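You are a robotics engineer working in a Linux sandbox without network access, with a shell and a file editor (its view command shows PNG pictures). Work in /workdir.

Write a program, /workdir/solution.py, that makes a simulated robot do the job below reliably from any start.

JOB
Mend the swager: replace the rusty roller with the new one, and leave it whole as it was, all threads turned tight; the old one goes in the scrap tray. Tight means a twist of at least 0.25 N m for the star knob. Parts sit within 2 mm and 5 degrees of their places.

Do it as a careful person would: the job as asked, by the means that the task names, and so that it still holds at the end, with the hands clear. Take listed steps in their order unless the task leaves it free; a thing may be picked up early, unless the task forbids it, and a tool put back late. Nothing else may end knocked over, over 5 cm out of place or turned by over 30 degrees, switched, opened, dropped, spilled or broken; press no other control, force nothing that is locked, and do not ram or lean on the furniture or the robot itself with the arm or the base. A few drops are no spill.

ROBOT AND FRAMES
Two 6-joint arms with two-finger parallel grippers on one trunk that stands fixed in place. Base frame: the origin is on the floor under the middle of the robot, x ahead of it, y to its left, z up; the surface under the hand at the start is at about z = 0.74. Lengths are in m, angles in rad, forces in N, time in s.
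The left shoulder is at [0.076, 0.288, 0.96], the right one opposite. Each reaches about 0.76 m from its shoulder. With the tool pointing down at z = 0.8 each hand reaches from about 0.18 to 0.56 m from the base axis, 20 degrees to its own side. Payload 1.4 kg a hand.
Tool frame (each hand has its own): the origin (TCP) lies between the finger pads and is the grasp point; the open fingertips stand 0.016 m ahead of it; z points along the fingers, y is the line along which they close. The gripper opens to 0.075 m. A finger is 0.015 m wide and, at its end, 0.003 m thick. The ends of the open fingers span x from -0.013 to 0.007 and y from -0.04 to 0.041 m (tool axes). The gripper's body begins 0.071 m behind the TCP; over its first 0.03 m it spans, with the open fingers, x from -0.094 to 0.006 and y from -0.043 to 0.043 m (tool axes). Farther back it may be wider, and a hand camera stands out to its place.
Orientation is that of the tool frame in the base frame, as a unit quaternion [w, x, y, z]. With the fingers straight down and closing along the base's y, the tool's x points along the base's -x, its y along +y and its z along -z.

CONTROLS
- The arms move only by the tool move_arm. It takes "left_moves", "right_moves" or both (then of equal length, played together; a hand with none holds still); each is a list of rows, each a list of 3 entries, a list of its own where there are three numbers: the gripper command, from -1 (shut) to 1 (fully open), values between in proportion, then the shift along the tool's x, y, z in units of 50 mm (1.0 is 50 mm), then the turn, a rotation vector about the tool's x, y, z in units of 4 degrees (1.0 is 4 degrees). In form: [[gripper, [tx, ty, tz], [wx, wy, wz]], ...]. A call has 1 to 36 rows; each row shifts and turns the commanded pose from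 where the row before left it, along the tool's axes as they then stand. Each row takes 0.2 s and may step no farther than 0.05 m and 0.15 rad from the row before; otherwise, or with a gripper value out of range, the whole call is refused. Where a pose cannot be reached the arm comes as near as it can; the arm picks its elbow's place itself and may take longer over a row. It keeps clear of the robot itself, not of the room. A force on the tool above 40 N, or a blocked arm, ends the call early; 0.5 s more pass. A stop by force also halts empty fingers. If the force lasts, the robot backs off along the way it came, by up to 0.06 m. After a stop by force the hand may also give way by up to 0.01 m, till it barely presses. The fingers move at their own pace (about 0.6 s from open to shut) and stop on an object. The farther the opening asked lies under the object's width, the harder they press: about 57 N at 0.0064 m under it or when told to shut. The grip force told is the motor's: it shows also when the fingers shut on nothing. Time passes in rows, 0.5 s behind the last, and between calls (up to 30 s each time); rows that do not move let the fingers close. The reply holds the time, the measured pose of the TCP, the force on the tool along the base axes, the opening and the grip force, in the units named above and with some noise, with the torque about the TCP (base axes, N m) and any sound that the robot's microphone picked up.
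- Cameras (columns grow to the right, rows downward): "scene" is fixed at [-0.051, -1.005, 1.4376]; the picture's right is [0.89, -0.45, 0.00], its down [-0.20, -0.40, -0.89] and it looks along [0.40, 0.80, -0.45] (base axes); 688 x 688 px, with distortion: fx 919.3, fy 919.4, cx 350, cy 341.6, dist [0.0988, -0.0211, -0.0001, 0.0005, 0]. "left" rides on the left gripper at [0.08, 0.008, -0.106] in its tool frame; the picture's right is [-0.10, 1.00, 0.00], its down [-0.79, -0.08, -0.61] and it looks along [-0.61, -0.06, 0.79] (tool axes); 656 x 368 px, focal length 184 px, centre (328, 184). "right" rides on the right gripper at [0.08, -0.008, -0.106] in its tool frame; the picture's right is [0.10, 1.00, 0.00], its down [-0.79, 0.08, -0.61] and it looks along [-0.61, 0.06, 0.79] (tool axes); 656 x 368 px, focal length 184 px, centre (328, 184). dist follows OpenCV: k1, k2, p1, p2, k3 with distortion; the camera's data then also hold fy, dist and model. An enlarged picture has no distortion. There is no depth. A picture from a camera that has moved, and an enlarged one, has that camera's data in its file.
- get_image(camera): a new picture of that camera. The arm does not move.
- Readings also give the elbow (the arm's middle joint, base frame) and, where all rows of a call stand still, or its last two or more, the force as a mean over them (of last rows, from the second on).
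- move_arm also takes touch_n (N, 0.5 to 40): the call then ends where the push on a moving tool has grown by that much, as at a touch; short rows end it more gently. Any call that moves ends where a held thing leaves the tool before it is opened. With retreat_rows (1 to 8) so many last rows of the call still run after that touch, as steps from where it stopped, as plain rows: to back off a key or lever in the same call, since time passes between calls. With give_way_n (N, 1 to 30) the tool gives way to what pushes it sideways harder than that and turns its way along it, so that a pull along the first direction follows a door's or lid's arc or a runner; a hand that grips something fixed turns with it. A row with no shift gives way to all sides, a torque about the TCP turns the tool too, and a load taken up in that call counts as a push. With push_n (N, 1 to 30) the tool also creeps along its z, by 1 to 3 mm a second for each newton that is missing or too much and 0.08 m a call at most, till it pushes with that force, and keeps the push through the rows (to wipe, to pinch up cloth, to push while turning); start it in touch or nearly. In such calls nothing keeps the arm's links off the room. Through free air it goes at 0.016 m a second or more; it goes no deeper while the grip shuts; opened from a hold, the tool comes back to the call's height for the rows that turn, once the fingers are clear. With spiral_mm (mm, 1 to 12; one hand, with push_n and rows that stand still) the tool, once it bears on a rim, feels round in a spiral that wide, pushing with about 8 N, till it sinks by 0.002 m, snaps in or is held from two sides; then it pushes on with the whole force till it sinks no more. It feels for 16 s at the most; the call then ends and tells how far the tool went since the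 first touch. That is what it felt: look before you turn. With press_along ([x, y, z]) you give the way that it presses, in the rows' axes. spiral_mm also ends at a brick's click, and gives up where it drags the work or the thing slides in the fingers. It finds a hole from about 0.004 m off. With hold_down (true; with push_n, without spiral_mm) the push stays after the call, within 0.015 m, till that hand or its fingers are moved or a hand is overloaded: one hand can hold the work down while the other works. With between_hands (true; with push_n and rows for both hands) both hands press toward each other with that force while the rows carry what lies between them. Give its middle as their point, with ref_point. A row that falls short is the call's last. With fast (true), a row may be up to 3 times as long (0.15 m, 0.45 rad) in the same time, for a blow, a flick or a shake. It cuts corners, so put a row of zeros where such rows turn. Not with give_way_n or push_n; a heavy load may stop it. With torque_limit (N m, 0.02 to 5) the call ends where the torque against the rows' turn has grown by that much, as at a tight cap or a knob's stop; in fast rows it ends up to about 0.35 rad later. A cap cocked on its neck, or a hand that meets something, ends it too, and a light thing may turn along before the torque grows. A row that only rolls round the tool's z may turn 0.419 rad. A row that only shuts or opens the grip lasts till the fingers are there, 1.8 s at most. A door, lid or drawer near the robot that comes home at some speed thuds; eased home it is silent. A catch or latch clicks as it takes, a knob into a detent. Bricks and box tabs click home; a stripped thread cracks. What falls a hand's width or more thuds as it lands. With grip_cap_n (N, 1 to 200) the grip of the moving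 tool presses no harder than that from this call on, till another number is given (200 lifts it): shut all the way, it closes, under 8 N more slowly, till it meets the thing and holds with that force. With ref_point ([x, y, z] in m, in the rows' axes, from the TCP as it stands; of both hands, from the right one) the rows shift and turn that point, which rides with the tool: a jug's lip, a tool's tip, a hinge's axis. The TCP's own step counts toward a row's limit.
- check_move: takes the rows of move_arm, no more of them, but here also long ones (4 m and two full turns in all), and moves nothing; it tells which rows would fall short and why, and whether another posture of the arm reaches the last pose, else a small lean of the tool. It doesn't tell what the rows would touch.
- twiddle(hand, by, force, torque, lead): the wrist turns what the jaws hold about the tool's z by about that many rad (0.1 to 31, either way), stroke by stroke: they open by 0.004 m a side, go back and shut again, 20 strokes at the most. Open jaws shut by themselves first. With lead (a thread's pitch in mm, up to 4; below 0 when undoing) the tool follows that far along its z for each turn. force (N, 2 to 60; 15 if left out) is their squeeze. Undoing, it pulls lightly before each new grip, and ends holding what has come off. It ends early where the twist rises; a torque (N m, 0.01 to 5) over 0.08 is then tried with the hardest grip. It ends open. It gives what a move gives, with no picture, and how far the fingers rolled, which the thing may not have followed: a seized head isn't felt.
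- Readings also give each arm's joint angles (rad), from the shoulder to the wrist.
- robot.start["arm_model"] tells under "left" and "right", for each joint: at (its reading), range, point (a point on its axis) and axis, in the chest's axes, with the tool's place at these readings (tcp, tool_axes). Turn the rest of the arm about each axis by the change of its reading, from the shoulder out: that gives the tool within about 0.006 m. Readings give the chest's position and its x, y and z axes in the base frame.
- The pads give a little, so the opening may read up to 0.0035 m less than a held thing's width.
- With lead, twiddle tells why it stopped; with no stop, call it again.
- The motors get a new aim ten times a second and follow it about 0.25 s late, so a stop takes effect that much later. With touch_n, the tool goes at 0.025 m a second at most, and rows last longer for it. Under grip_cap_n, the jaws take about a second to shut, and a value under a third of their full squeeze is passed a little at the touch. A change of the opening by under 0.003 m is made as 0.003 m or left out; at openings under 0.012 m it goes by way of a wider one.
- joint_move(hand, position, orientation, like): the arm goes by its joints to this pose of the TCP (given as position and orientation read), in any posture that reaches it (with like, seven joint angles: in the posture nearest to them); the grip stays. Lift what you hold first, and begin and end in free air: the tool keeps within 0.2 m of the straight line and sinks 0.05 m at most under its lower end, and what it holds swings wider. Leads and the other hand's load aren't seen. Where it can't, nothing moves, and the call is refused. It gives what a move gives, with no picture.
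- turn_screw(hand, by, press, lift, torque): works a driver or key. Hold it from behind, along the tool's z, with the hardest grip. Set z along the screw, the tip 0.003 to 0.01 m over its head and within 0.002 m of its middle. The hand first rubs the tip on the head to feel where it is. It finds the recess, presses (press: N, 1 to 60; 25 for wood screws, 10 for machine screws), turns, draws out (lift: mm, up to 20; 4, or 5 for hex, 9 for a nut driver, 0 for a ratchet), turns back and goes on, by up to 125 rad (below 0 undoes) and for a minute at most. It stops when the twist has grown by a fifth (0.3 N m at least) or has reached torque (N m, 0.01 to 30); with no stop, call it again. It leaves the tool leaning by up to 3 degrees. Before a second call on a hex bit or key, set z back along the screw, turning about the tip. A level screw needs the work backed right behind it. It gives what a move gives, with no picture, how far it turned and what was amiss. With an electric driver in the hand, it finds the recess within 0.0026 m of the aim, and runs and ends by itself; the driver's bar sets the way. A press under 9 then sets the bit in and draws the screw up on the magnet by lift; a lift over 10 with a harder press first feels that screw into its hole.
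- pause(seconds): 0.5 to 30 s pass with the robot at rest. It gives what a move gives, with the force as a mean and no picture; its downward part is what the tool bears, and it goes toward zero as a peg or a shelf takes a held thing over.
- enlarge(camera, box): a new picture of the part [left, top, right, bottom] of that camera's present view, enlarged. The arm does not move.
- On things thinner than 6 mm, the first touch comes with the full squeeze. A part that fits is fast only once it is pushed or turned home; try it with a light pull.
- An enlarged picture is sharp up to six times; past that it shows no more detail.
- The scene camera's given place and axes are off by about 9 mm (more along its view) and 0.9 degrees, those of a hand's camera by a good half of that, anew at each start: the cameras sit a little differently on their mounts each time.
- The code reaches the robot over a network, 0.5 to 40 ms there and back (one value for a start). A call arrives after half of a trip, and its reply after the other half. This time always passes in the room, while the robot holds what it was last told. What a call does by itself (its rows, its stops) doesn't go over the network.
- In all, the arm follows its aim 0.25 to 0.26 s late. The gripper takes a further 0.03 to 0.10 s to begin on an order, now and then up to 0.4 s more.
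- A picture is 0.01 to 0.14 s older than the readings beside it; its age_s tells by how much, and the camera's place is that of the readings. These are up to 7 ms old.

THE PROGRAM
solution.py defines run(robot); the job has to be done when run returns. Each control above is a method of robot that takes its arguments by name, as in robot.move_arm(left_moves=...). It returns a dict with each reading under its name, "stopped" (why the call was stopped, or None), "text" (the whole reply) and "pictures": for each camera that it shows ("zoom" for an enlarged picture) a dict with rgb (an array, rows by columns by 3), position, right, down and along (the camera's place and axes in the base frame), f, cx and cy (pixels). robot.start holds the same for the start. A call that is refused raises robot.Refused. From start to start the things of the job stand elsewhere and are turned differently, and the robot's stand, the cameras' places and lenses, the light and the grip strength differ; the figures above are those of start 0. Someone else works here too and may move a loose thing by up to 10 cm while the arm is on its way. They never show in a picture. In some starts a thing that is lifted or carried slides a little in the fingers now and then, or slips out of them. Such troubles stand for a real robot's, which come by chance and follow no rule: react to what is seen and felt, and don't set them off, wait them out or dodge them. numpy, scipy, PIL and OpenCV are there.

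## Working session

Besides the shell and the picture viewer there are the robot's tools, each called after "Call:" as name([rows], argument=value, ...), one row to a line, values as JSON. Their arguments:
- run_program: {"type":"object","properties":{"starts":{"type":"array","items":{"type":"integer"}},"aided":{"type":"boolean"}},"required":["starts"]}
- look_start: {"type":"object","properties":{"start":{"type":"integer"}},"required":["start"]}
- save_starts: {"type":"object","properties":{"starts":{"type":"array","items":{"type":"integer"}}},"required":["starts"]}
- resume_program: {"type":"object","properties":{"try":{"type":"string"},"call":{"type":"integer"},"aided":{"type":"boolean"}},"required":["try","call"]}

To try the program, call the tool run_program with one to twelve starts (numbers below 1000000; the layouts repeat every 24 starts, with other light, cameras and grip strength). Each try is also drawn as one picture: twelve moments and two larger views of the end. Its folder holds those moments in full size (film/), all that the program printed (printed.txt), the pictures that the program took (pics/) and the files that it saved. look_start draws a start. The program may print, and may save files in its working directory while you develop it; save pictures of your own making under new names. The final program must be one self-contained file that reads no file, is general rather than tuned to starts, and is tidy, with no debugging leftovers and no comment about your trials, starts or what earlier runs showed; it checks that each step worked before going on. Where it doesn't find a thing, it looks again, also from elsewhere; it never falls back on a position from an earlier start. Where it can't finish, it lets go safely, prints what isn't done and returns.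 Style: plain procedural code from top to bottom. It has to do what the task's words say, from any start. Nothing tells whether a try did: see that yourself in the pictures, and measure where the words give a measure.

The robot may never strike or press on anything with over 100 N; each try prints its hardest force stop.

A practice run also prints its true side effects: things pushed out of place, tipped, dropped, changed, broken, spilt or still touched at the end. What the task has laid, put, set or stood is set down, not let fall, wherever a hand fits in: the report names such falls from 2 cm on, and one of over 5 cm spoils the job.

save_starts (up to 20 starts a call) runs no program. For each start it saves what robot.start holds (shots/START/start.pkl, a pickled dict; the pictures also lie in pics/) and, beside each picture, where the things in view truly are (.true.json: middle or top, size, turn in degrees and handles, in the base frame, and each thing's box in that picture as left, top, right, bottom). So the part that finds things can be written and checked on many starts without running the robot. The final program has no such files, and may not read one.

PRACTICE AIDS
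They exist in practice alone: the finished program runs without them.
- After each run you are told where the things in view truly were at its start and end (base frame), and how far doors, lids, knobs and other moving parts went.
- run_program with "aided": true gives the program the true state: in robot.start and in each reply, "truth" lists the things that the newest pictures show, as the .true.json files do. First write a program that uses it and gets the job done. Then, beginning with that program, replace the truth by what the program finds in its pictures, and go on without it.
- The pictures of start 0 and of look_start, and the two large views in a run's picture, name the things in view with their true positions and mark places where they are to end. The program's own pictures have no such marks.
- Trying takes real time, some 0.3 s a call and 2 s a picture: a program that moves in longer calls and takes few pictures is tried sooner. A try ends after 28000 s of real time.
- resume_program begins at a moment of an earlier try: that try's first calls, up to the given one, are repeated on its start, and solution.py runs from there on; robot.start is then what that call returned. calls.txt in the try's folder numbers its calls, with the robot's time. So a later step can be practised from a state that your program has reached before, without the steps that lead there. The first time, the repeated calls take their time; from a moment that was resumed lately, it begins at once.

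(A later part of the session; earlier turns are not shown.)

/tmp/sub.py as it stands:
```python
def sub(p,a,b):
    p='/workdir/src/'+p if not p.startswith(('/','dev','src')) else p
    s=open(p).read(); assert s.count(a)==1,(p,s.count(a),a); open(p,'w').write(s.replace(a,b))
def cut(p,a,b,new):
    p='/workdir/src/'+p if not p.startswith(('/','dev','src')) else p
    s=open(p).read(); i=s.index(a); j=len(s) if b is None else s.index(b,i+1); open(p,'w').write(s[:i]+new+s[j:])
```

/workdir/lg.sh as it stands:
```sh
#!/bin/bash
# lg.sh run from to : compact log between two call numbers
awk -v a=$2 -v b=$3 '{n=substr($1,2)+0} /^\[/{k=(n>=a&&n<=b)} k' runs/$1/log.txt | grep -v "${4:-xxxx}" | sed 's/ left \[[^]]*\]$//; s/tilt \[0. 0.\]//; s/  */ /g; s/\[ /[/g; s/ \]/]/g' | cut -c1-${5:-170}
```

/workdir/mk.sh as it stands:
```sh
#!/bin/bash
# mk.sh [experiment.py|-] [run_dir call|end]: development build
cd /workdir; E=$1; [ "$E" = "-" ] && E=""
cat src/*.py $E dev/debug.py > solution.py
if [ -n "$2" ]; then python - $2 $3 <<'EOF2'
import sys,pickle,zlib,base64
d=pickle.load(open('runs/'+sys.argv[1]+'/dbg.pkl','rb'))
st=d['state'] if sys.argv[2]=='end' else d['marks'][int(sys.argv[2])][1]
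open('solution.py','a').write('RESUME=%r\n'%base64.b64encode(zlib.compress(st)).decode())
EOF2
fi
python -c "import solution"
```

View /workdir/runs/057_start408/film.png

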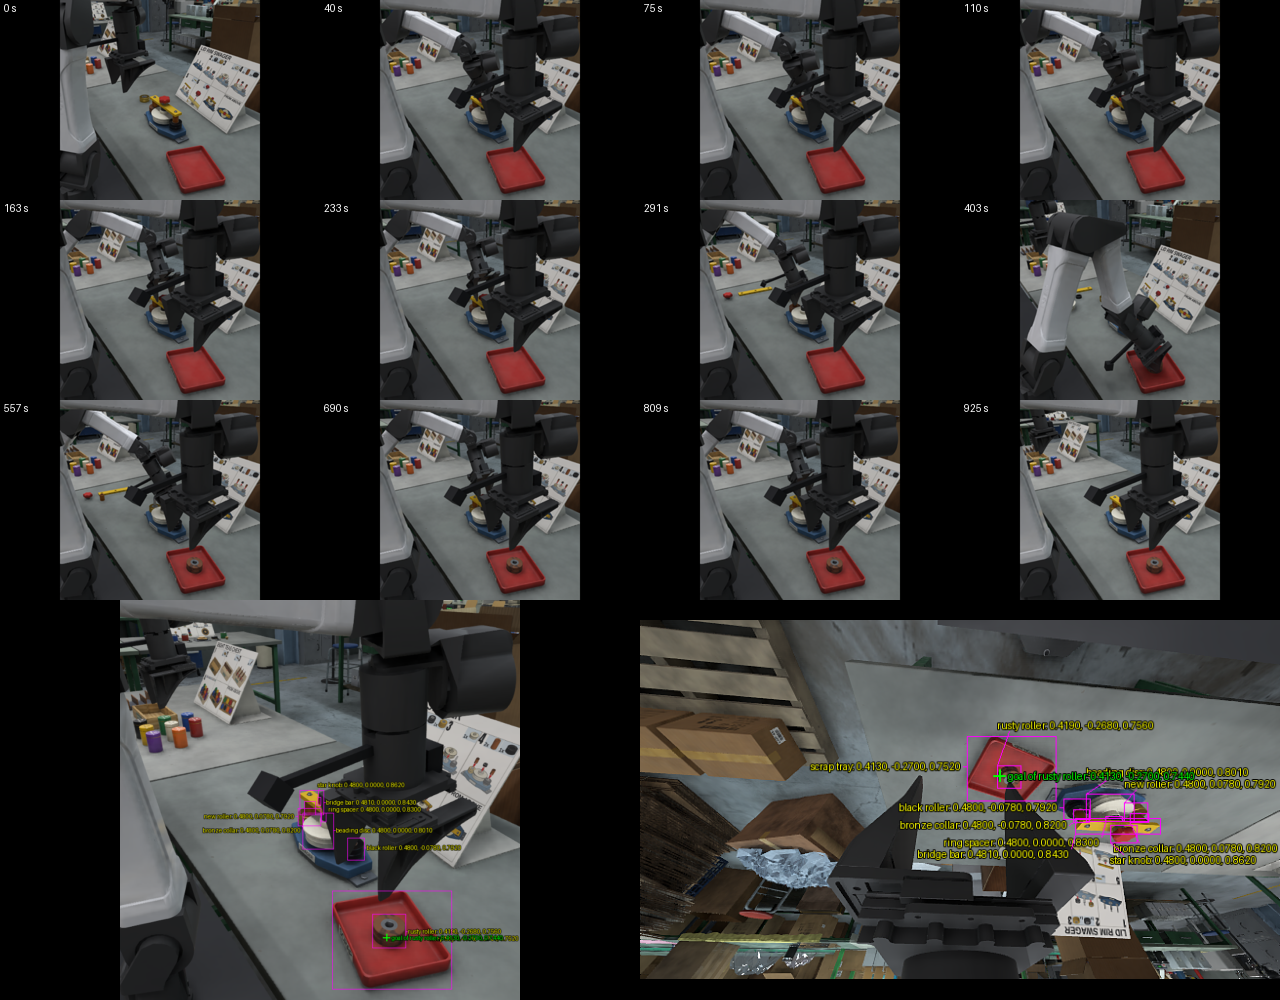

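View /workdir/runs/057_start407/film.png

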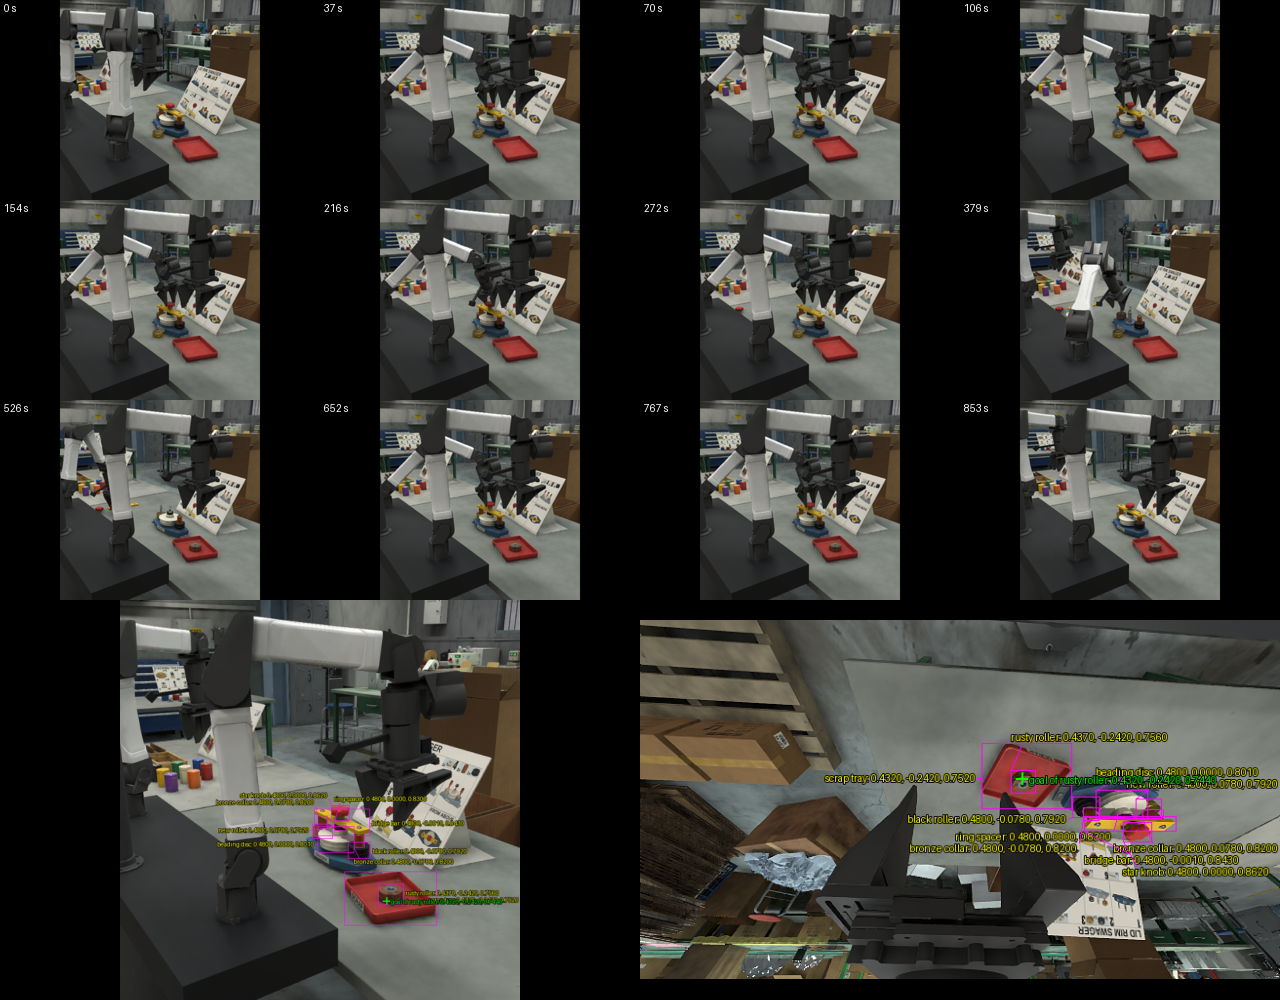

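View /workdir/runs/057_start403/film.png

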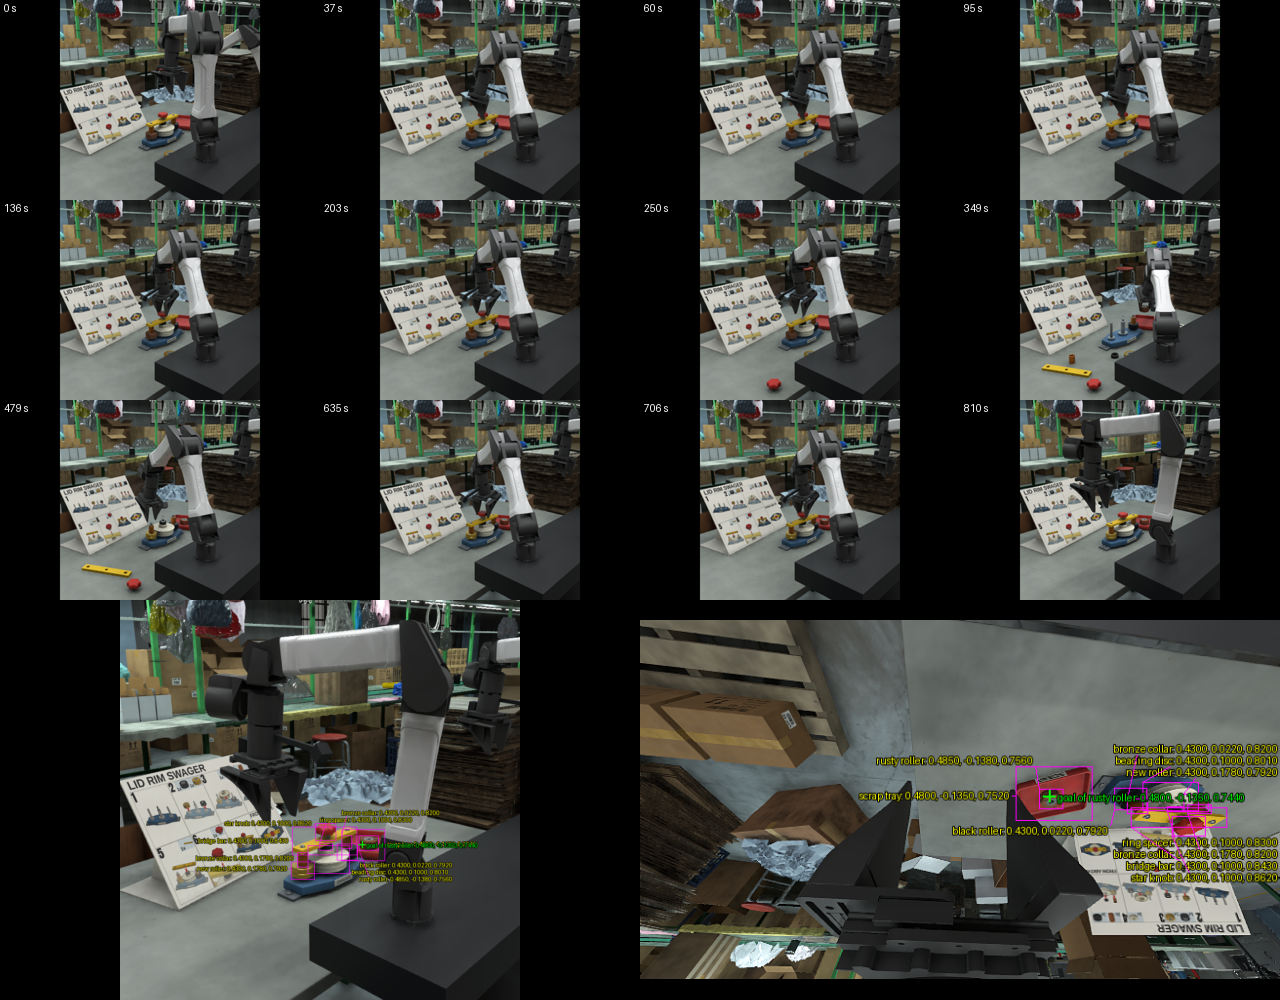

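Call:
run_program(starts=[412,413,414,415,416,417,418,419,420,421,422,423])

```text
start 412: the program ran to its end; ended at 915 s after 611 calls; force stops 0; side effects: none; picture: runs/058_start412/film.png
truly, at the start (base frame, m): new roller middle [0.355, 0.197, 0.752], turned 14.0 degrees; black roller middle [0.43, -0.128, 0.792], turned -90.0 degrees; beading disc middle [0.43, -0.05, 0.801], turned -90.0 degrees; ring spacer middle [0.43, -0.05, 0.83], turned -90.0 degrees; bronze collar middle [0.43, 0.028, 0.82], turned -90.0 degrees; bronze collar middle [0.43, -0.128, 0.82], turned -90.0 degrees; bridge bar middle [0.43, -0.05, 0.843], turned -90.0 degrees; star knob middle [0.43, -0.05, 0.862], turned -90.0 degrees; rusty roller middle [0.43, 0.028, 0.792], turned -90.0 degrees; scrap tray top [0.576, -0.317, 0.744], turned -89.0 degrees; scrap tray middle [0.576, -0.317, 0.752], turned -89.0 degrees
truly, at the end (base frame, m): new roller middle [0.43, 0.028, 0.792], turned 2.0 degrees; black roller middle [0.43, -0.128, 0.792], turned -90.0 degrees; beading disc middle [0.43, -0.05, 0.801], turned -74.0 degrees; ring spacer middle [0.43, -0.05, 0.83], turned -90.0 degrees; bronze collar middle [0.43, 0.028, 0.82], turned -162.0 degrees; bronze collar middle [0.43, -0.128, 0.82], turned -90.0 degrees; bridge bar middle [0.43, -0.051, 0.843], turned -90.0 degrees; star knob middle [0.43, -0.05, 0.862], turned 143.0 degrees; rusty roller middle [0.581, -0.32, 0.756], turned -150.0 degrees; scrap tray top [0.576, -0.317, 0.744], turned -89.0 degrees; scrap tray middle [0.576, -0.317, 0.752], turned -89.0 degrees
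The collar slipped out of the fingers.
The swager is mended.

start 413: the program ran to its end; ended at 857 s after 550 calls; force stops 0; side effects: none; picture: runs/058_start413/film.png
truly, at the start (base frame, m): new roller middle [0.552, 0.168, 0.752], turned -11.0 degrees; black roller middle [0.48, -0.078, 0.792], turned -90.0 degrees; beading disc middle [0.48, 0.0, 0.801], turned -90.0 degrees; ring spacer middle [0.48, 0.0, 0.83], turned -90.0 degrees; bronze collar middle [0.48, 0.078, 0.82], turned -90.0 degrees; bronze collar middle [0.48, -0.078, 0.82], turned -90.0 degrees; bridge bar middle [0.48, 0.0, 0.843], turned -90.0 degrees; star knob middle [0.48, 0.0, 0.862], turned -90.0 degrees; rusty roller middle [0.48, 0.078, 0.792], turned -90.0 degrees; scrap tray top [0.368, -0.271, 0.744], turned -102.0 degrees; scrap tray middle [0.368, -0.271, 0.752], turned -102.0 degrees
truly, at the end (base frame, m): new roller middle [0.48, 0.078, 0.792], turned -22.0 degrees; black roller middle [0.48, -0.078, 0.792], turned -90.0 degrees; beading disc middle [0.48, 0.0, 0.801], turned 150.0 degrees; ring spacer middle [0.48, 0.0, 0.83], turned -91.0 degrees; bronze collar middle [0.48, 0.078, 0.82], turned -75.0 degrees; bronze collar middle [0.48, -0.078, 0.82], turned -90.0 degrees; bridge bar middle [0.481, 0.0, 0.843], turned -90.0 degrees; star knob middle [0.48, 0.0, 0.862], turned -103.0 degrees; rusty roller middle [0.372, -0.271, 0.756], turned -57.0 degrees; scrap tray top [0.369, -0.271, 0.744], turned -102.0 degrees; scrap tray middle [0.369, -0.271, 0.752], turned -102.0 degrees
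The swager is mended.

start 414: the program ran to its end; ended at 878 s after 587 calls; force stops 0; side effects: none; picture: runs/058_start414/film.png
truly, at the start (base frame, m): new roller middle [0.318, 0.051, 0.752], turned -21.0 degrees; black roller middle [0.48, -0.078, 0.792], turned -90.0 degrees; beading disc middle [0.48, 0.0, 0.801], turned -90.0 degrees; ring spacer middle [0.48, 0.0, 0.83], turned -90.0 degrees; bronze collar middle [0.48, 0.078, 0.82], turned -90.0 degrees; bronze collar middle [0.48, -0.078, 0.82], turned -90.0 degrees; bridge bar middle [0.48, 0.0, 0.843], turned -90.0 degrees; star knob middle [0.48, 0.0, 0.862], turned -90.0 degrees; rusty roller middle [0.48, 0.078, 0.792], turned -90.0 degrees; scrap tray top [0.475, -0.271, 0.744], turned -112.0 degrees; scrap tray middle [0.475, -0.271, 0.752], turned -112.0 degrees
truly, at the end (base frame, m): new roller middle [0.48, 0.078, 0.792], turned 8.0 degrees; black roller middle [0.48, -0.078, 0.792], turned -90.0 degrees; beading disc middle [0.48, 0.0, 0.801], turned -105.0 degrees; ring spacer middle [0.48, 0.0, 0.83], turned -91.0 degrees; bronze collar middle [0.48, 0.078, 0.82], turned -90.0 degrees; bronze collar middle [0.48, -0.078, 0.82], turned -90.0 degrees; bridge bar middle [0.48, 0.0, 0.843], turned -90.0 degrees; star knob middle [0.48, 0.0, 0.862], turned 139.0 degrees; rusty roller middle [0.483, -0.271, 0.756], turned -96.0 degrees; scrap tray top [0.475, -0.271, 0.744], turned -112.0 degrees; scrap tray middle [0.475, -0.271, 0.752], turned -112.0 degrees
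The swager is mended.

start 415: the program ran to its end; ended at 859 s after 573 calls; force stops 0; side effects: none; picture: runs/058_start415/film.png
truly, at the start (base frame, m): new roller middle [0.307, 0.227, 0.752], turned -42.0 degrees; black roller middle [0.48, 0.022, 0.792], turned -90.0 degrees; beading disc middle [0.48, 0.1, 0.801], turned -90.0 degrees; ring spacer middle [0.48, 0.1, 0.83], turned -90.0 degrees; bronze collar middle [0.48, 0.178, 0.82], turned -90.0 degrees; bronze collar middle [0.48, 0.022, 0.82], turned -90.0 degrees; bridge bar middle [0.48, 0.1, 0.843], turned -90.0 degrees; star knob middle [0.48, 0.1, 0.862], turned -90.0 degrees; rusty roller middle [0.48, 0.178, 0.792], turned -90.0 degrees; scrap tray top [0.417, -0.174, 0.744], turned -98.0 degrees; scrap tray middle [0.417, -0.174, 0.752], turned -98.0 degrees
truly, at the end (base frame, m): new roller middle [0.48, 0.178, 0.792], turned 6.0 degrees; black roller middle [0.48, 0.022, 0.792], turned -90.0 degrees; beading disc middle [0.48, 0.1, 0.801], turned -90.0 degrees; ring spacer middle [0.48, 0.1, 0.83], turned -90.0 degrees; bronze collar middle [0.48, 0.178, 0.82], turned -90.0 degrees; bronze collar middle [0.48, 0.022, 0.82], turned -90.0 degrees; bridge bar middle [0.48, 0.1, 0.843], turned -90.0 degrees; star knob middle [0.48, 0.1, 0.862], turned -98.0 degrees; rusty roller middle [0.42, -0.177, 0.756], turned -128.0 degrees; scrap tray top [0.417, -0.174, 0.744], turned -98.0 degrees; scrap tray middle [0.417, -0.174, 0.752], turned -98.0 degrees
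The swager is mended.

start 416: the program ran to its end; ended at 401 s after 240 calls; force stops 0; side effects: none; picture: runs/058_start416/film.png
truly, at the start (base frame, m): new roller middle [0.541, -0.062, 0.752], turned 46.0 degrees; black roller middle [0.43, -0.178, 0.792], turned -90.0 degrees; beading disc middle [0.43, -0.1, 0.801], turned -90.0 degrees; ring spacer middle [0.43, -0.1, 0.83], turned -90.0 degrees; bronze collar middle [0.43, -0.022, 0.82], turned -90.0 degrees; bronze collar middle [0.43, -0.178, 0.82], turned -90.0 degrees; bridge bar middle [0.43, -0.1, 0.843], turned -90.0 degrees; star knob middle [0.43, -0.1, 0.862], turned -90.0 degrees; rusty roller middle [0.43, -0.022, 0.792], turned -90.0 degrees; scrap tray top [0.419, -0.374, 0.744], turned -124.0 degrees; scrap tray middle [0.419, -0.374, 0.752], turned -124.0 degrees
truly, at the end (base frame, m): new roller middle [0.541, -0.062, 0.752], turned 46.0 degrees; black roller middle [0.43, -0.178, 0.792], turned -90.0 degrees; beading disc middle [0.289, -0.236, 0.761], turned -126.0 degrees; ring spacer middle [0.379, 0.276, 0.747], turned -3.0 degrees; bronze collar middle [0.455, 0.296, 0.756], turned -45.0 degrees; bronze collar middle [0.43, -0.178, 0.82], turned -90.0 degrees; bridge bar middle [0.4, 0.357, 0.745], turned 10.0 degrees; star knob middle [0.273, -0.451, 0.754], turned 174.0 degrees; rusty roller middle [0.424, -0.378, 0.756], turned -138.0 degrees; scrap tray top [0.419, -0.374, 0.744], turned -124.0 degrees; scrap tray middle [0.419, -0.374, 0.752], turned -124.0 degrees; purple tea tin middle [0.29, 0.75, 0.773], turned -90.0 degrees; orange tea tin middle [0.375, 0.75, 0.773], turned -90.0 degrees
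A step failed: no hand can take the new roller.
A step failed: no hand can take the new roller.
A step failed: no hand can take the new roller.
A step failed: no hand can take the new roller.
A step failed: no hand can take the new roller.
A step failed: no hand can take the new roller.
A step failed: no hand can take the new roller.
A step failed: no hand can take the new roller.
A step failed: no hand can take the new roller.
A step failed: no hand can take the new roller.
A step failed: no hand can take the new roller.
A step failed: no hand can take the new roller.
Not done: the new roller is not on the swager; the disc is not on the swager; the spacer is not on the swager; the collar is not on the swager; the bar is not on the swager; the knob is not on the swager; the knob is not tightened.

start 417: the program ran to its end; ended at 832 s after 550 calls; force stops 0; side effects: none; picture: runs/058_start417/film.png
truly, at the start (base frame, m): new roller middle [0.518, 0.06, 0.752], turned 59.0 degrees; black roller middle [0.43, -0.078, 0.792], turned -90.0 degrees; beading disc middle [0.43, 0.0, 0.801], turned -90.0 degrees; ring spacer middle [0.43, 0.0, 0.83], turned -90.0 degrees; bronze collar middle [0.43, 0.078, 0.82], turned -90.0 degrees; bronze collar middle [0.43, -0.078, 0.82], turned -90.0 degrees; bridge bar middle [0.43, 0.0, 0.843], turned -90.0 degrees; star knob middle [0.43, 0.0, 0.862], turned -90.0 degrees; rusty roller middle [0.43, 0.078, 0.792], turned -90.0 degrees; scrap tray top [0.46, -0.26, 0.744], turned -106.0 degrees; scrap tray middle [0.46, -0.26, 0.752], turned -106.0 degrees
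truly, at the end (base frame, m): new roller middle [0.43, 0.078, 0.792], turned 15.0 degrees; black roller middle [0.43, -0.078, 0.792], turned -90.0 degrees; beading disc middle [0.43, 0.0, 0.801], turned -75.0 degrees; ring spacer middle [0.43, 0.0, 0.83], turned -90.0 degrees; bronze collar middle [0.43, 0.078, 0.82], turned -90.0 degrees; bronze collar middle [0.43, -0.078, 0.82], turned -90.0 degrees; bridge bar middle [0.43, -0.001, 0.843], turned -90.0 degrees; star knob middle [0.43, 0.0, 0.862], turned -98.0 degrees; rusty roller middle [0.464, -0.259, 0.756], turned -106.0 degrees; scrap tray top [0.46, -0.26, 0.744], turned -106.0 degrees; scrap tray middle [0.46, -0.26, 0.752], turned -106.0 degrees
The swager is mended.

start 418: the program ran to its end; ended at 825 s after 546 calls; force stops 0; side effects: none; picture: runs/058_start418/film.png
truly, at the start (base frame, m): new roller middle [0.33, 0.251, 0.752], turned 144.0 degrees; black roller middle [0.43, -0.078, 0.792], turned -90.0 degrees; beading disc middle [0.43, 0.0, 0.801], turned -90.0 degrees; ring spacer middle [0.43, 0.0, 0.83], turned -90.0 degrees; bronze collar middle [0.43, 0.078, 0.82], turned -90.0 degrees; bronze collar middle [0.43, -0.078, 0.82], turned -90.0 degrees; bridge bar middle [0.43, 0.0, 0.843], turned -90.0 degrees; star knob middle [0.43, 0.0, 0.862], turned -90.0 degrees; rusty roller middle [0.43, 0.078, 0.792], turned -90.0 degrees; scrap tray top [0.384, -0.303, 0.744], turned -108.0 degrees; scrap tray middle [0.384, -0.303, 0.752], turned -108.0 degrees
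truly, at the end (base frame, m): new roller middle [0.43, 0.078, 0.792], turned 156.0 degrees; black roller middle [0.43, -0.078, 0.792], turned -90.0 degrees; beading disc middle [0.43, 0.0, 0.801], turned -75.0 degrees; ring spacer middle [0.43, 0.0, 0.83], turned -90.0 degrees; bronze collar middle [0.43, 0.078, 0.82], turned -90.0 degrees; bronze collar middle [0.43, -0.078, 0.82], turned -90.0 degrees; bridge bar middle [0.43, -0.001, 0.843], turned -90.0 degrees; star knob middle [0.43, 0.0, 0.862], turned -98.0 degrees; rusty roller middle [0.389, -0.302, 0.756], turned -107.0 degrees; scrap tray top [0.384, -0.303, 0.744], turned -108.0 degrees; scrap tray middle [0.384, -0.303, 0.752], turned -108.0 degrees
The swager is mended.

start 419: the program ran to its end; ended at 865 s after 573 calls; force stops 0; side effects: none; picture: runs/058_start419/film.png
truly, at the start (base frame, m): new roller middle [0.552, -0.046, 0.752], turned 59.0 degrees; black roller middle [0.43, -0.078, 0.792], turned -90.0 degrees; beading disc middle [0.43, 0.0, 0.801], turned -90.0 degrees; ring spacer middle [0.43, 0.0, 0.83], turned -90.0 degrees; bronze collar middle [0.43, 0.078, 0.82], turned -90.0 degrees; bronze collar middle [0.43, -0.078, 0.82], turned -90.0 degrees; bridge bar middle [0.43, 0.0, 0.843], turned -90.0 degrees; star knob middle [0.43, 0.0, 0.862], turned -90.0 degrees; rusty roller middle [0.43, 0.078, 0.792], turned -90.0 degrees; scrap tray top [0.468, -0.307, 0.744], turned -108.0 degrees; scrap tray middle [0.468, -0.307, 0.752], turned -108.0 degrees
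truly, at the end (base frame, m): new roller middle [0.43, 0.078, 0.792], turned 29.0 degrees; black roller middle [0.43, -0.078, 0.792], turned -90.0 degrees; beading disc middle [0.43, 0.0, 0.801], turned -90.0 degrees; ring spacer middle [0.43, 0.0, 0.83], turned -89.0 degrees; bronze collar middle [0.43, 0.078, 0.82], turned -91.0 degrees; bronze collar middle [0.43, -0.078, 0.82], turned -90.0 degrees; bridge bar middle [0.43, 0.0, 0.843], turned -90.0 degrees; star knob middle [0.43, 0.0, 0.862], turned -99.0 degrees; rusty roller middle [0.473, -0.31, 0.756], turned -108.0 degrees; scrap tray top [0.468, -0.307, 0.744], turned -108.0 degrees; scrap tray middle [0.468, -0.307, 0.752], turned -108.0 degrees
The bar slipped out of the fingers.
The swager is mended.

start 420: the program ran to its end; ended at 836 s after 547 calls; force stops 0; side effects: none; picture: runs/058_start420/film.png
truly, at the start (base frame, m): new roller middle [0.595, 0.082, 0.752], turned 153.0 degrees; black roller middle [0.48, 0.022, 0.792], turned -90.0 degrees; beading disc middle [0.48, 0.1, 0.801], turned -90.0 degrees; ring spacer middle [0.48, 0.1, 0.83], turned -90.0 degrees; bronze collar middle [0.48, 0.178, 0.82], turned -90.0 degrees; bronze collar middle [0.48, 0.022, 0.82], turned -90.0 degrees; bridge bar middle [0.48, 0.1, 0.843], turned -90.0 degrees; star knob middle [0.48, 0.1, 0.862], turned -90.0 degrees; rusty roller middle [0.48, 0.178, 0.792], turned -90.0 degrees; scrap tray top [0.404, -0.16, 0.744], turned -81.0 degrees; scrap tray middle [0.404, -0.16, 0.752], turned -81.0 degrees
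truly, at the end (base frame, m): new roller middle [0.48, 0.178, 0.792], turned -159.0 degrees; black roller middle [0.48, 0.022, 0.792], turned -90.0 degrees; beading disc middle [0.48, 0.1, 0.801], turned -90.0 degrees; ring spacer middle [0.48, 0.1, 0.83], turned -90.0 degrees; bronze collar middle [0.48, 0.178, 0.82], turned -90.0 degrees; bronze collar middle [0.48, 0.022, 0.82], turned -90.0 degrees; bridge bar middle [0.48, 0.099, 0.843], turned -90.0 degrees; star knob middle [0.48, 0.1, 0.862], turned -97.0 degrees; rusty roller middle [0.407, -0.163, 0.756], turned -128.0 degrees; scrap tray top [0.404, -0.16, 0.744], turned -81.0 degrees; scrap tray middle [0.404, -0.16, 0.752], turned -81.0 degrees
The swager is mended.

start 421: the program ran to its end; ended at 897 s after 579 calls; force stops 0; side effects: none; picture: runs/058_start421/film.png
truly, at the start (base frame, m): new roller middle [0.358, 0.288, 0.752], turned 37.0 degrees; black roller middle [0.43, -0.128, 0.792], turned -90.0 degrees; beading disc middle [0.43, -0.05, 0.801], turned -90.0 degrees; ring spacer middle [0.43, -0.05, 0.83], turned -90.0 degrees; bronze collar middle [0.43, 0.028, 0.82], turned -90.0 degrees; bronze collar middle [0.43, -0.128, 0.82], turned -90.0 degrees; bridge bar middle [0.43, -0.05, 0.843], turned -90.0 degrees; star knob middle [0.43, -0.05, 0.862], turned -90.0 degrees; rusty roller middle [0.43, 0.028, 0.792], turned -90.0 degrees; scrap tray top [0.313, -0.242, 0.744], turned -121.0 degrees; scrap tray middle [0.313, -0.242, 0.752], turned -121.0 degrees; leaflet middle [0.673, -0.093, 0.873], turned -80.0 degrees
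truly, at the end (base frame, m): new roller middle [0.43, 0.028, 0.792], turned 8.0 degrees; black roller middle [0.43, -0.128, 0.792], turned -90.0 degrees; beading disc middle [0.43, -0.05, 0.801], turned -90.0 degrees; ring spacer middle [0.43, -0.05, 0.83], turned -90.0 degrees; bronze collar middle [0.43, 0.028, 0.82], turned -90.0 degrees; bronze collar middle [0.43, -0.128, 0.82], turned -90.0 degrees; bridge bar middle [0.43, -0.051, 0.843], turned -90.0 degrees; star knob middle [0.43, -0.05, 0.862], turned -97.0 degrees; rusty roller middle [0.313, -0.246, 0.756], turned -135.0 degrees; scrap tray top [0.313, -0.242, 0.744], turned -121.0 degrees; scrap tray middle [0.313, -0.242, 0.752], turned -121.0 degrees
The swager is mended.

start 422: the program ran to its end; ended at 834 s after 531 calls; force stops 0; side effects: none; picture: runs/058_start422/film.png
truly, at the start (base frame, m): new roller middle [0.327, 0.105, 0.752], turned 123.0 degrees; black roller middle [0.43, -0.178, 0.792], turned -90.0 degrees; beading disc middle [0.43, -0.1, 0.801], turned -90.0 degrees; ring spacer middle [0.43, -0.1, 0.83], turned -90.0 degrees; bronze collar middle [0.43, -0.022, 0.82], turned -90.0 degrees; bronze collar middle [0.43, -0.178, 0.82], turned -90.0 degrees; bridge bar middle [0.43, -0.1, 0.843], turned -90.0 degrees; star knob middle [0.43, -0.1, 0.862], turned -90.0 degrees; rusty roller middle [0.43, -0.022, 0.792], turned -90.0 degrees; scrap tray top [0.503, -0.379, 0.744], turned -78.0 degrees; scrap tray middle [0.503, -0.379, 0.752], turned -78.0 degrees
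truly, at the end (base frame, m): new roller middle [0.43, -0.022, 0.792], turned 126.0 degrees; black roller middle [0.43, -0.178, 0.792], turned -90.0 degrees; beading disc middle [0.43, -0.1, 0.801], turned -90.0 degrees; ring spacer middle [0.43, -0.1, 0.83], turned 30.0 degrees; bronze collar middle [0.43, -0.022, 0.82], turned -90.0 degrees; bronze collar middle [0.43, -0.178, 0.82], turned -90.0 degrees; bridge bar middle [0.43, -0.1, 0.843], turned -90.0 degrees; star knob middle [0.43, -0.1, 0.862], turned -97.0 degrees; rusty roller middle [0.504, -0.379, 0.756], turned -138.0 degrees; scrap tray top [0.503, -0.379, 0.744], turned -78.0 degrees; scrap tray middle [0.503, -0.379, 0.752], turned -78.0 degrees
The swager is mended.

start 423: the program ran to its end; ended at 902 s after 626 calls; force stops 0; side effects: none; picture: runs/058_start423/film.png
truly, at the start (base frame, m): new roller middle [0.508, 0.257, 0.752], turned -100.0 degrees; black roller middle [0.48, -0.028, 0.792], turned -90.0 degrees; beading disc middle [0.48, 0.05, 0.801], turned -90.0 degrees; ring spacer middle [0.48, 0.05, 0.83], turned -90.0 degrees; bronze collar middle [0.48, 0.128, 0.82], turned -90.0 degrees; bronze collar middle [0.48, -0.028, 0.82], turned -90.0 degrees; bridge bar middle [0.48, 0.05, 0.843], turned -90.0 degrees; star knob middle [0.48, 0.05, 0.862], turned -90.0 degrees; rusty roller middle [0.48, 0.128, 0.792], turned -90.0 degrees; scrap tray top [0.352, -0.142, 0.744], turned -60.0 degrees; scrap tray middle [0.352, -0.142, 0.752], turned -60.0 degrees; leaflet middle [0.748, -0.077, 0.873], turned -77.0 degrees
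truly, at the end (base frame, m): new roller middle [0.48, 0.128, 0.792], turned -116.0 degrees; black roller middle [0.48, -0.028, 0.792], turned -90.0 degrees; beading disc middle [0.48, 0.05, 0.801], turned -94.0 degrees; ring spacer middle [0.48, 0.05, 0.83], turned -90.0 degrees; bronze collar middle [0.48, 0.128, 0.82], turned -90.0 degrees; bronze collar middle [0.48, -0.028, 0.82], turned -90.0 degrees; bridge bar middle [0.48, 0.05, 0.843], turned -90.0 degrees; star knob middle [0.48, 0.05, 0.862], turned 22.0 degrees; rusty roller middle [0.355, -0.145, 0.756], turned -135.0 degrees; scrap tray top [0.352, -0.142, 0.744], turned -60.0 degrees; scrap tray middle [0.352, -0.142, 0.752], turned -60.0 degrees
The new roller slipped out of the fingers.
The knob slipped out of the fingers.
The swager is mended.
```

```bash
cd /workdir && md5sum solution.py dev/final_d.py && ls runs/058_start416 && ls runs/058_start416/pics | tail -8 && tail -12 runs/058_start416/calls.txt | cut -c1-200; ls -d runs/*_start{8,32,56,104,200} 2>/dev/null; ls runs/*_start{8,32,56,104,200}/log.txt 2>/dev/null
```

```text
c3a66a90817621ff8a27e0510aa7ac30  solution.py
c3a66a90817621ff8a27e0510aa7ac30  dev/final_d.py
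calls.txt
film
film.png
pics
printed.txt
solution.py
261_zoom.json
261_zoom.png
263_zoom.json
263_zoom.png
264_zoom.json
264_zoom.png
273_zoom.json
273_zoom.png
229 385.9 s move_arm
230 386.9 s move_arm
231 388.2 s move_arm
232 389.7 s move_arm
233 389.7 s enlarge
234 391.6 s move_arm
235 392.4 s move_arm
236 394.2 s move_arm
237 394.9 s move_arm
238 396.8 s move_arm
239 397.5 s move_arm
240 401.1 s move_arm
runs/006_start8
runs/016_start8
runs/017_start8
runs/022_start8
runs/029_start56
runs/032_start104
runs/034_start104
runs/041_start200
runs/017_start8/log.txt
runs/022_start8/log.txt
runs/029_start56/log.txt
```

View /workdir/runs/058_start416/film.png

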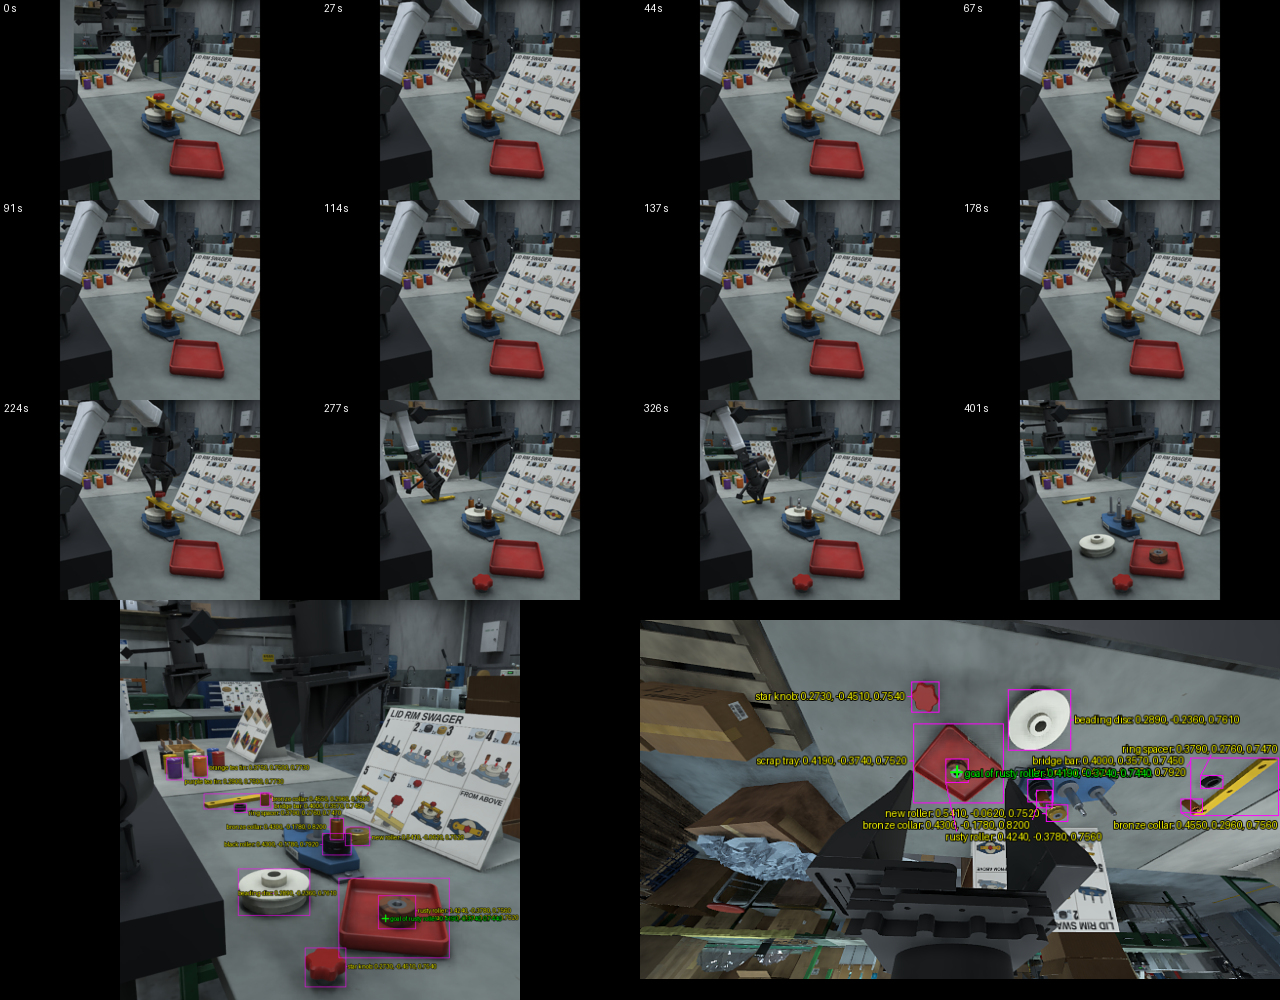

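```bash
cd /workdir && ./mk.sh - && echo built; ./lg.sh 029_start56 200 300 xxxx 200 | grep -A8 "deliver new" | head -30; ls dev
```

```text
built
[228 378s] == deliver new roller
[229 382s] went right sag [0.9 -2.3 0.6]
[230 387s] went left sag [-0.1 2.4 4.1]
[232 387s] look_at 0.96 0.97 new roller [109.5 38.2 10.2] yaw 127 true [111, 38, 12, 46, 0] err [-1.5 0.2 -1.8]
[238 393s] approached left tip [107.9 38.5 5.6] yaw -83.2 tilt 45.9 w 68.4 F [1.1 -0.3 -0.6] T [-0.01 0.05 0.]
[241 396s] held 0.68 moved [-1.6 0.3 -0.2] new roller [108.8 39.3 38.] tilt [-0.1 0.5] yaw -83 true [110, 39, 39, 46, 0] err [-1.2 0.3 -1.]
[241 396s] lifted, sag [1. -0.7 3.1] F [-2.2 1. -3.7]
[242 400s] carried left sag [1.4 2. -1.1]
[244 400s] held 0.63 moved [-0.1 0.1 -0.1] new roller [-98.6 122.2 60.9] tilt [-0.2 0.] yaw -75 true [-98, 125, 58, 54, 1] err [-0.6 -2.8 2.9]
cal0.py
cs.py
debug.py
e1.py
e2.py
e3.py
fin.py
final_a.py
final_b.py
final_c.py
final_d.py
fv.py
geo.py
geo2.py
kin.py
off.py
plot.py
probe_knob.py
probe_knob2.py
probe_knob3.py
probe_knob4.py
probe_stop.py
q.py
rawcalls.py
reach_ho.py
rect.py
s304.png
s304b.png
sheet.png
sheet.py
src_017
src_024b
src_c
src_d
st.py
stiff.py
sub.py
t_bias.py
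t_cal.py
t_fin.py
t_held.py
t_knob.py
t_look.py
t_plan.py
t_reach.py
t_sight.py
t_slip.py
v0.py
v_fit.py
v_look.py
x1.py
x2.py
x3.py
x4.py
x5.py
x6.py
x7.py
x8.py
x_close.py
x_flip.py
x_post.py
x_upturn.py
```

Call:
run_program(starts=[416], aided=true)

```text
start 416: the program ran to its end; ended at 395 s after 237 calls; force stops 0; side effects: none; picture: runs/059_start416/film.png
truly, at the start (base frame, m): new roller middle [0.541, -0.062, 0.752], turned 46.0 degrees; black roller middle [0.43, -0.178, 0.792], turned -90.0 degrees; beading disc middle [0.43, -0.1, 0.801], turned -90.0 degrees; ring spacer middle [0.43, -0.1, 0.83], turned -90.0 degrees; bronze collar middle [0.43, -0.022, 0.82], turned -90.0 degrees; bronze collar middle [0.43, -0.178, 0.82], turned -90.0 degrees; bridge bar middle [0.43, -0.1, 0.843], turned -90.0 degrees; star knob middle [0.43, -0.1, 0.862], turned -90.0 degrees; rusty roller middle [0.43, -0.022, 0.792], turned -90.0 degrees; scrap tray top [0.419, -0.374, 0.744], turned -124.0 degrees; scrap tray middle [0.419, -0.374, 0.752], turned -124.0 degrees
truly, at the end (base frame, m): new roller middle [0.541, -0.062, 0.752], turned 46.0 degrees; black roller middle [0.43, -0.178, 0.792], turned -90.0 degrees; beading disc middle [0.268, -0.258, 0.761], turned -129.0 degrees; ring spacer middle [0.376, 0.283, 0.747], turned 2.0 degrees; bronze collar middle [0.455, 0.296, 0.756], turned -45.0 degrees; bronze collar middle [0.43, -0.178, 0.82], turned -90.0 degrees; bridge bar middle [0.404, 0.358, 0.745], turned 10.0 degrees; star knob middle [0.274, -0.454, 0.754], turned 174.0 degrees; rusty roller middle [0.425, -0.376, 0.756], turned -142.0 degrees; scrap tray top [0.419, -0.374, 0.744], turned -124.0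 degrees; scrap tray middle [0.419, -0.374, 0.752], turned -124.0 degrees; purple tea tin middle [0.29, 0.75, 0.773], turned -90.0 degrees; orange tea tin middle [0.375, 0.75, 0.773], turned -90.0 degrees
230 A step failed: no hand can take the new roller.
232 A step failed: no hand can take the new roller.
234 A step failed: no hand can take the new roller.
236 A step failed: no hand can take the new roller.
236 A step failed: no hand can take the new roller.
236 A step failed: no hand can take the new roller.
236 A step failed: no hand can take the new roller.
236 A step failed: no hand can take the new roller.
236 A step failed: no hand can take the new roller.
236 A step failed: no hand can take the new roller.
236 A step failed: no hand can take the new roller.
236 A step failed: no hand can take the new roller.
237 Not done: the new roller is not on the swager; the disc is not on the swager; the spacer is not on the swager; the collar is not on the swager; the bar is not on the swager; the knob is not on the swager; the knob is not tightened.
```

```bash
cd /workdir && cp dev/final_d.py solution.py && ./lg.sh 059_start416 0 22 xxxx 200; ./lg.sh 059_start416 222 232 xxxx 200; cat dev/off.py; cat dev/t_reach.py; cat dev/sub.py
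```

```text
[0 0s] == get_bearings 
[9 7s] sight right 0.93/406 innov [-25.8 2.2 2. -0.5 -4. -0.6] rest [-1.2 0.1 -0.7]
[13 12s] sight left 0.89/385 innov [-2.2 42. 0.9 -2.2 -0.7 -3.8] rest [0.4 0.5 -1.]
[14 14s] == search tray
[16 14s] look_at 0.68 0.68 tray [0.2 -278.8 3.7] yaw 56 true [-11, -274, 12, -124, 0] err [11.2 -4.8 -8.3]
[16 14s] == search new roller
[18 14s] look_at 0.99 1.00 new roller [95.5 40.4 3.1] yaw 126 true [111, 38, 12, 46, 0] err [-15.5 2.4 -8.9]
[18 14s] == take_off knob
[19 18s] went right sag [0.1 -1.8 2.8]
[20 18s] sight right 0.92/650 innov [1.3 -12. -0.9 0.1 0.1 -0.2] rest [0. 0.1 0.]
[21 18s] look_at 0.90 0.92 knob [1.2 0.2 121.1] yaw 0 true [0, 0, 122, -90, 0] err [1.2 0.2 -0.9]
[222 375s] held 0.98 moved [0.1 -0.3 -0.1] rusty roller [-0.7 -276.8 91.] tilt [0.4 -0.1] yaw -19 true [-1, -272, 92, -142, 0] err [0.3 -4.8 -1.]
[226 380s] release tip [-5.8 -280.7 10.1] yaw -19.3 tilt 17.4 w 50.8 F [0.1 0.2 3.2] T [-0.05 0.18 -0.03]
[229 384s] let go, lag [0.3 -0.3 -5.9]
[230 384s] look_at 0.97 0.99 rusty roller [-5.1 -281.7 14.6] yaw -19 true [-5, -276, 16, -142, 0] err [-0.1 -5.7 -1.4]
[230 384s] == deliver new roller
[230 384s] PRINT A step failed: no hand can take the new roller.
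[232 387s] == deliver new roller
[232 387s] PRINT A step failed: no hand can take the new roller.
# offline helpers: exec the sources, rebuild views from saved pictures
import glob, json, pickle, sys
import numpy as np, cv2
from PIL import Image
exec(''.join(open(f).read() for f in sorted(glob.glob('/workdir/src/*.py'))))
np.set_printoptions(precision=2, suppress=True, linewidth=200)
def mmdeg(six): return np.r_[six[:3]*1000, np.degrees(six[3:])].round(2)
def overlay(view, names=None, k=2, reach=3):
    im=cv2.resize(view['rgb'],None,fx=k,fy=k,interpolation=cv2.INTER_CUBIC)
    im=np.clip(im*(115/max(np.median(im),30)),0,255).astype(np.uint8)
    m=outline(view,set(view['poses']) if names is None else names)
    if len(m['points']):
        off,r=find_edges(view,m,reach)
        for uv,o,w in zip(m['pixels'],off,r):
            c=(0,255,0) if w>.1 and abs(o)<1.3 else ((255,0,255) if w>.1 else (0,255,255))
            cv2.circle(im,tuple(np.rint(((uv+.5)*k-.5)*8).astype(int)),7,c,-1,cv2.LINE_AA,3)
    return im
def load(run):
    d=pickle.load(open(run+'/dbg.pkl','rb'))
    calls=[int(l.split()[0]) for l in open(run+'/calls.txt') if 'enlarge' in l or 'get_image' in l]
    files=sorted((f for f in glob.glob(run+'/pics/*.png') if '/000_' not in f),key=lambda f:int(f.split('/')[-1].split('_')[0]))
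    for v in d['views']:
        v['file']=files[v['p']-1] if 'p' in v else files[calls.index(v['n'])]
    return d
def pic(v, before=False):
    w=dict(v); w['rgb']=np.array(Image.open(v['file']).convert('RGB')); w['poses']=dict(v['before' if before else 'poses']); balance(w); return w
def save(ims,name='/tmp/a.png',cols=1):
    if not isinstance(ims,list): ims=[ims]
    while len(ims)%cols: ims.append(np.zeros_like(ims[0]))
    Image.fromarray(np.vstack([np.hstack(ims[i:i+cols]) for i in range(0,len(ims),cols)])).save(name)
def state(run,call=None):
    d=pickle.load(open(run+'/dbg.pkl','rb')); s=pickle.loads(d['state'] if call is None else d['marks'][call][1])
    arms.clear(); arms.update(s['arms'])
    for k in ('things','mounted','lost','seats','done'): globals()[k].clear(); globals()[k].update(s[k])
    return s
from off import *
class R: pass
def mk(k):
    r=R(); r.start=pickle.load(open(f'/workdir/shots/{k}/start.pkl','rb'))
    tr={}
    for f in glob.glob(f'/workdir/shots/{k}/*.true.json')+glob.glob(f'/workdir/shots/{k}/pics/*.true.json'):
        j=json.load(open(f))
        for t in (j if isinstance(j,list) else j.get('things',j)):
            if 'centre' in t: tr[t['name']]=t
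    S=np.array(tr['black roller']['centre'])+[0,.078,-.052] if 'black roller' in tr else np.array(tr['star knob']['centre'])-[0,0,.122]
    A={h:new_arm(r,h) for h in ('left','right')}
    for a in A.values(): a['errors'][:3]=-S
    return A,S,tr
if __name__=='__main__':
    for k in range(24):
        A,S,tr=mk(k); print(k,S[:2],'new',tr.get('new roller',{}).get('centre'),'tray',tr.get('scrap tray',{}).get('centre'),tr.get('scrap tray',{}).get('yaw'))
    print(A['left']['range'].T,A['left']['points'],A['left']['axes'])
    a=A['left']
    for S in ([.48,0],[.48,.1],[.43,.1],[.48,-.1]):
        a['errors'][:2]=-np.array(S); b=bearing(a,np.zeros(3)); print(S,b)
        for tilt in (.2,.3,.4,.5,.6):
            row=[]
            for dy in np.arange(-1.5,1.51,.5):
                q=joints_for(a,hand_pose(np.array([0,0,.125]),b+dy,tilt),a['joints'])
                row.append('   --------------   ' if q is None else '%5.2f%5.2f%5.2f%5.2f'%tuple(q[2:]))
            print(tilt,'|'.join(row))
def path(p):
    p = '/workdir/' + p if p.startswith('dev/') else '/workdir/src/' + p
    return p if p.endswith('.py') else p + '.py'
def sub(p,a,b):
    p=path(p); s=open(p).read(); assert s.count(a)==1,(p,s.count(a),a); open(p,'w').write(s.replace(a,b))
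def cut(p,a,b,new):
    p=path(p); s=open(p).read(); i=s.index(a); j=len(s) if b is None else s.index(b,i+1); open(p,'w').write(s[:i]+new+s[j:])
```

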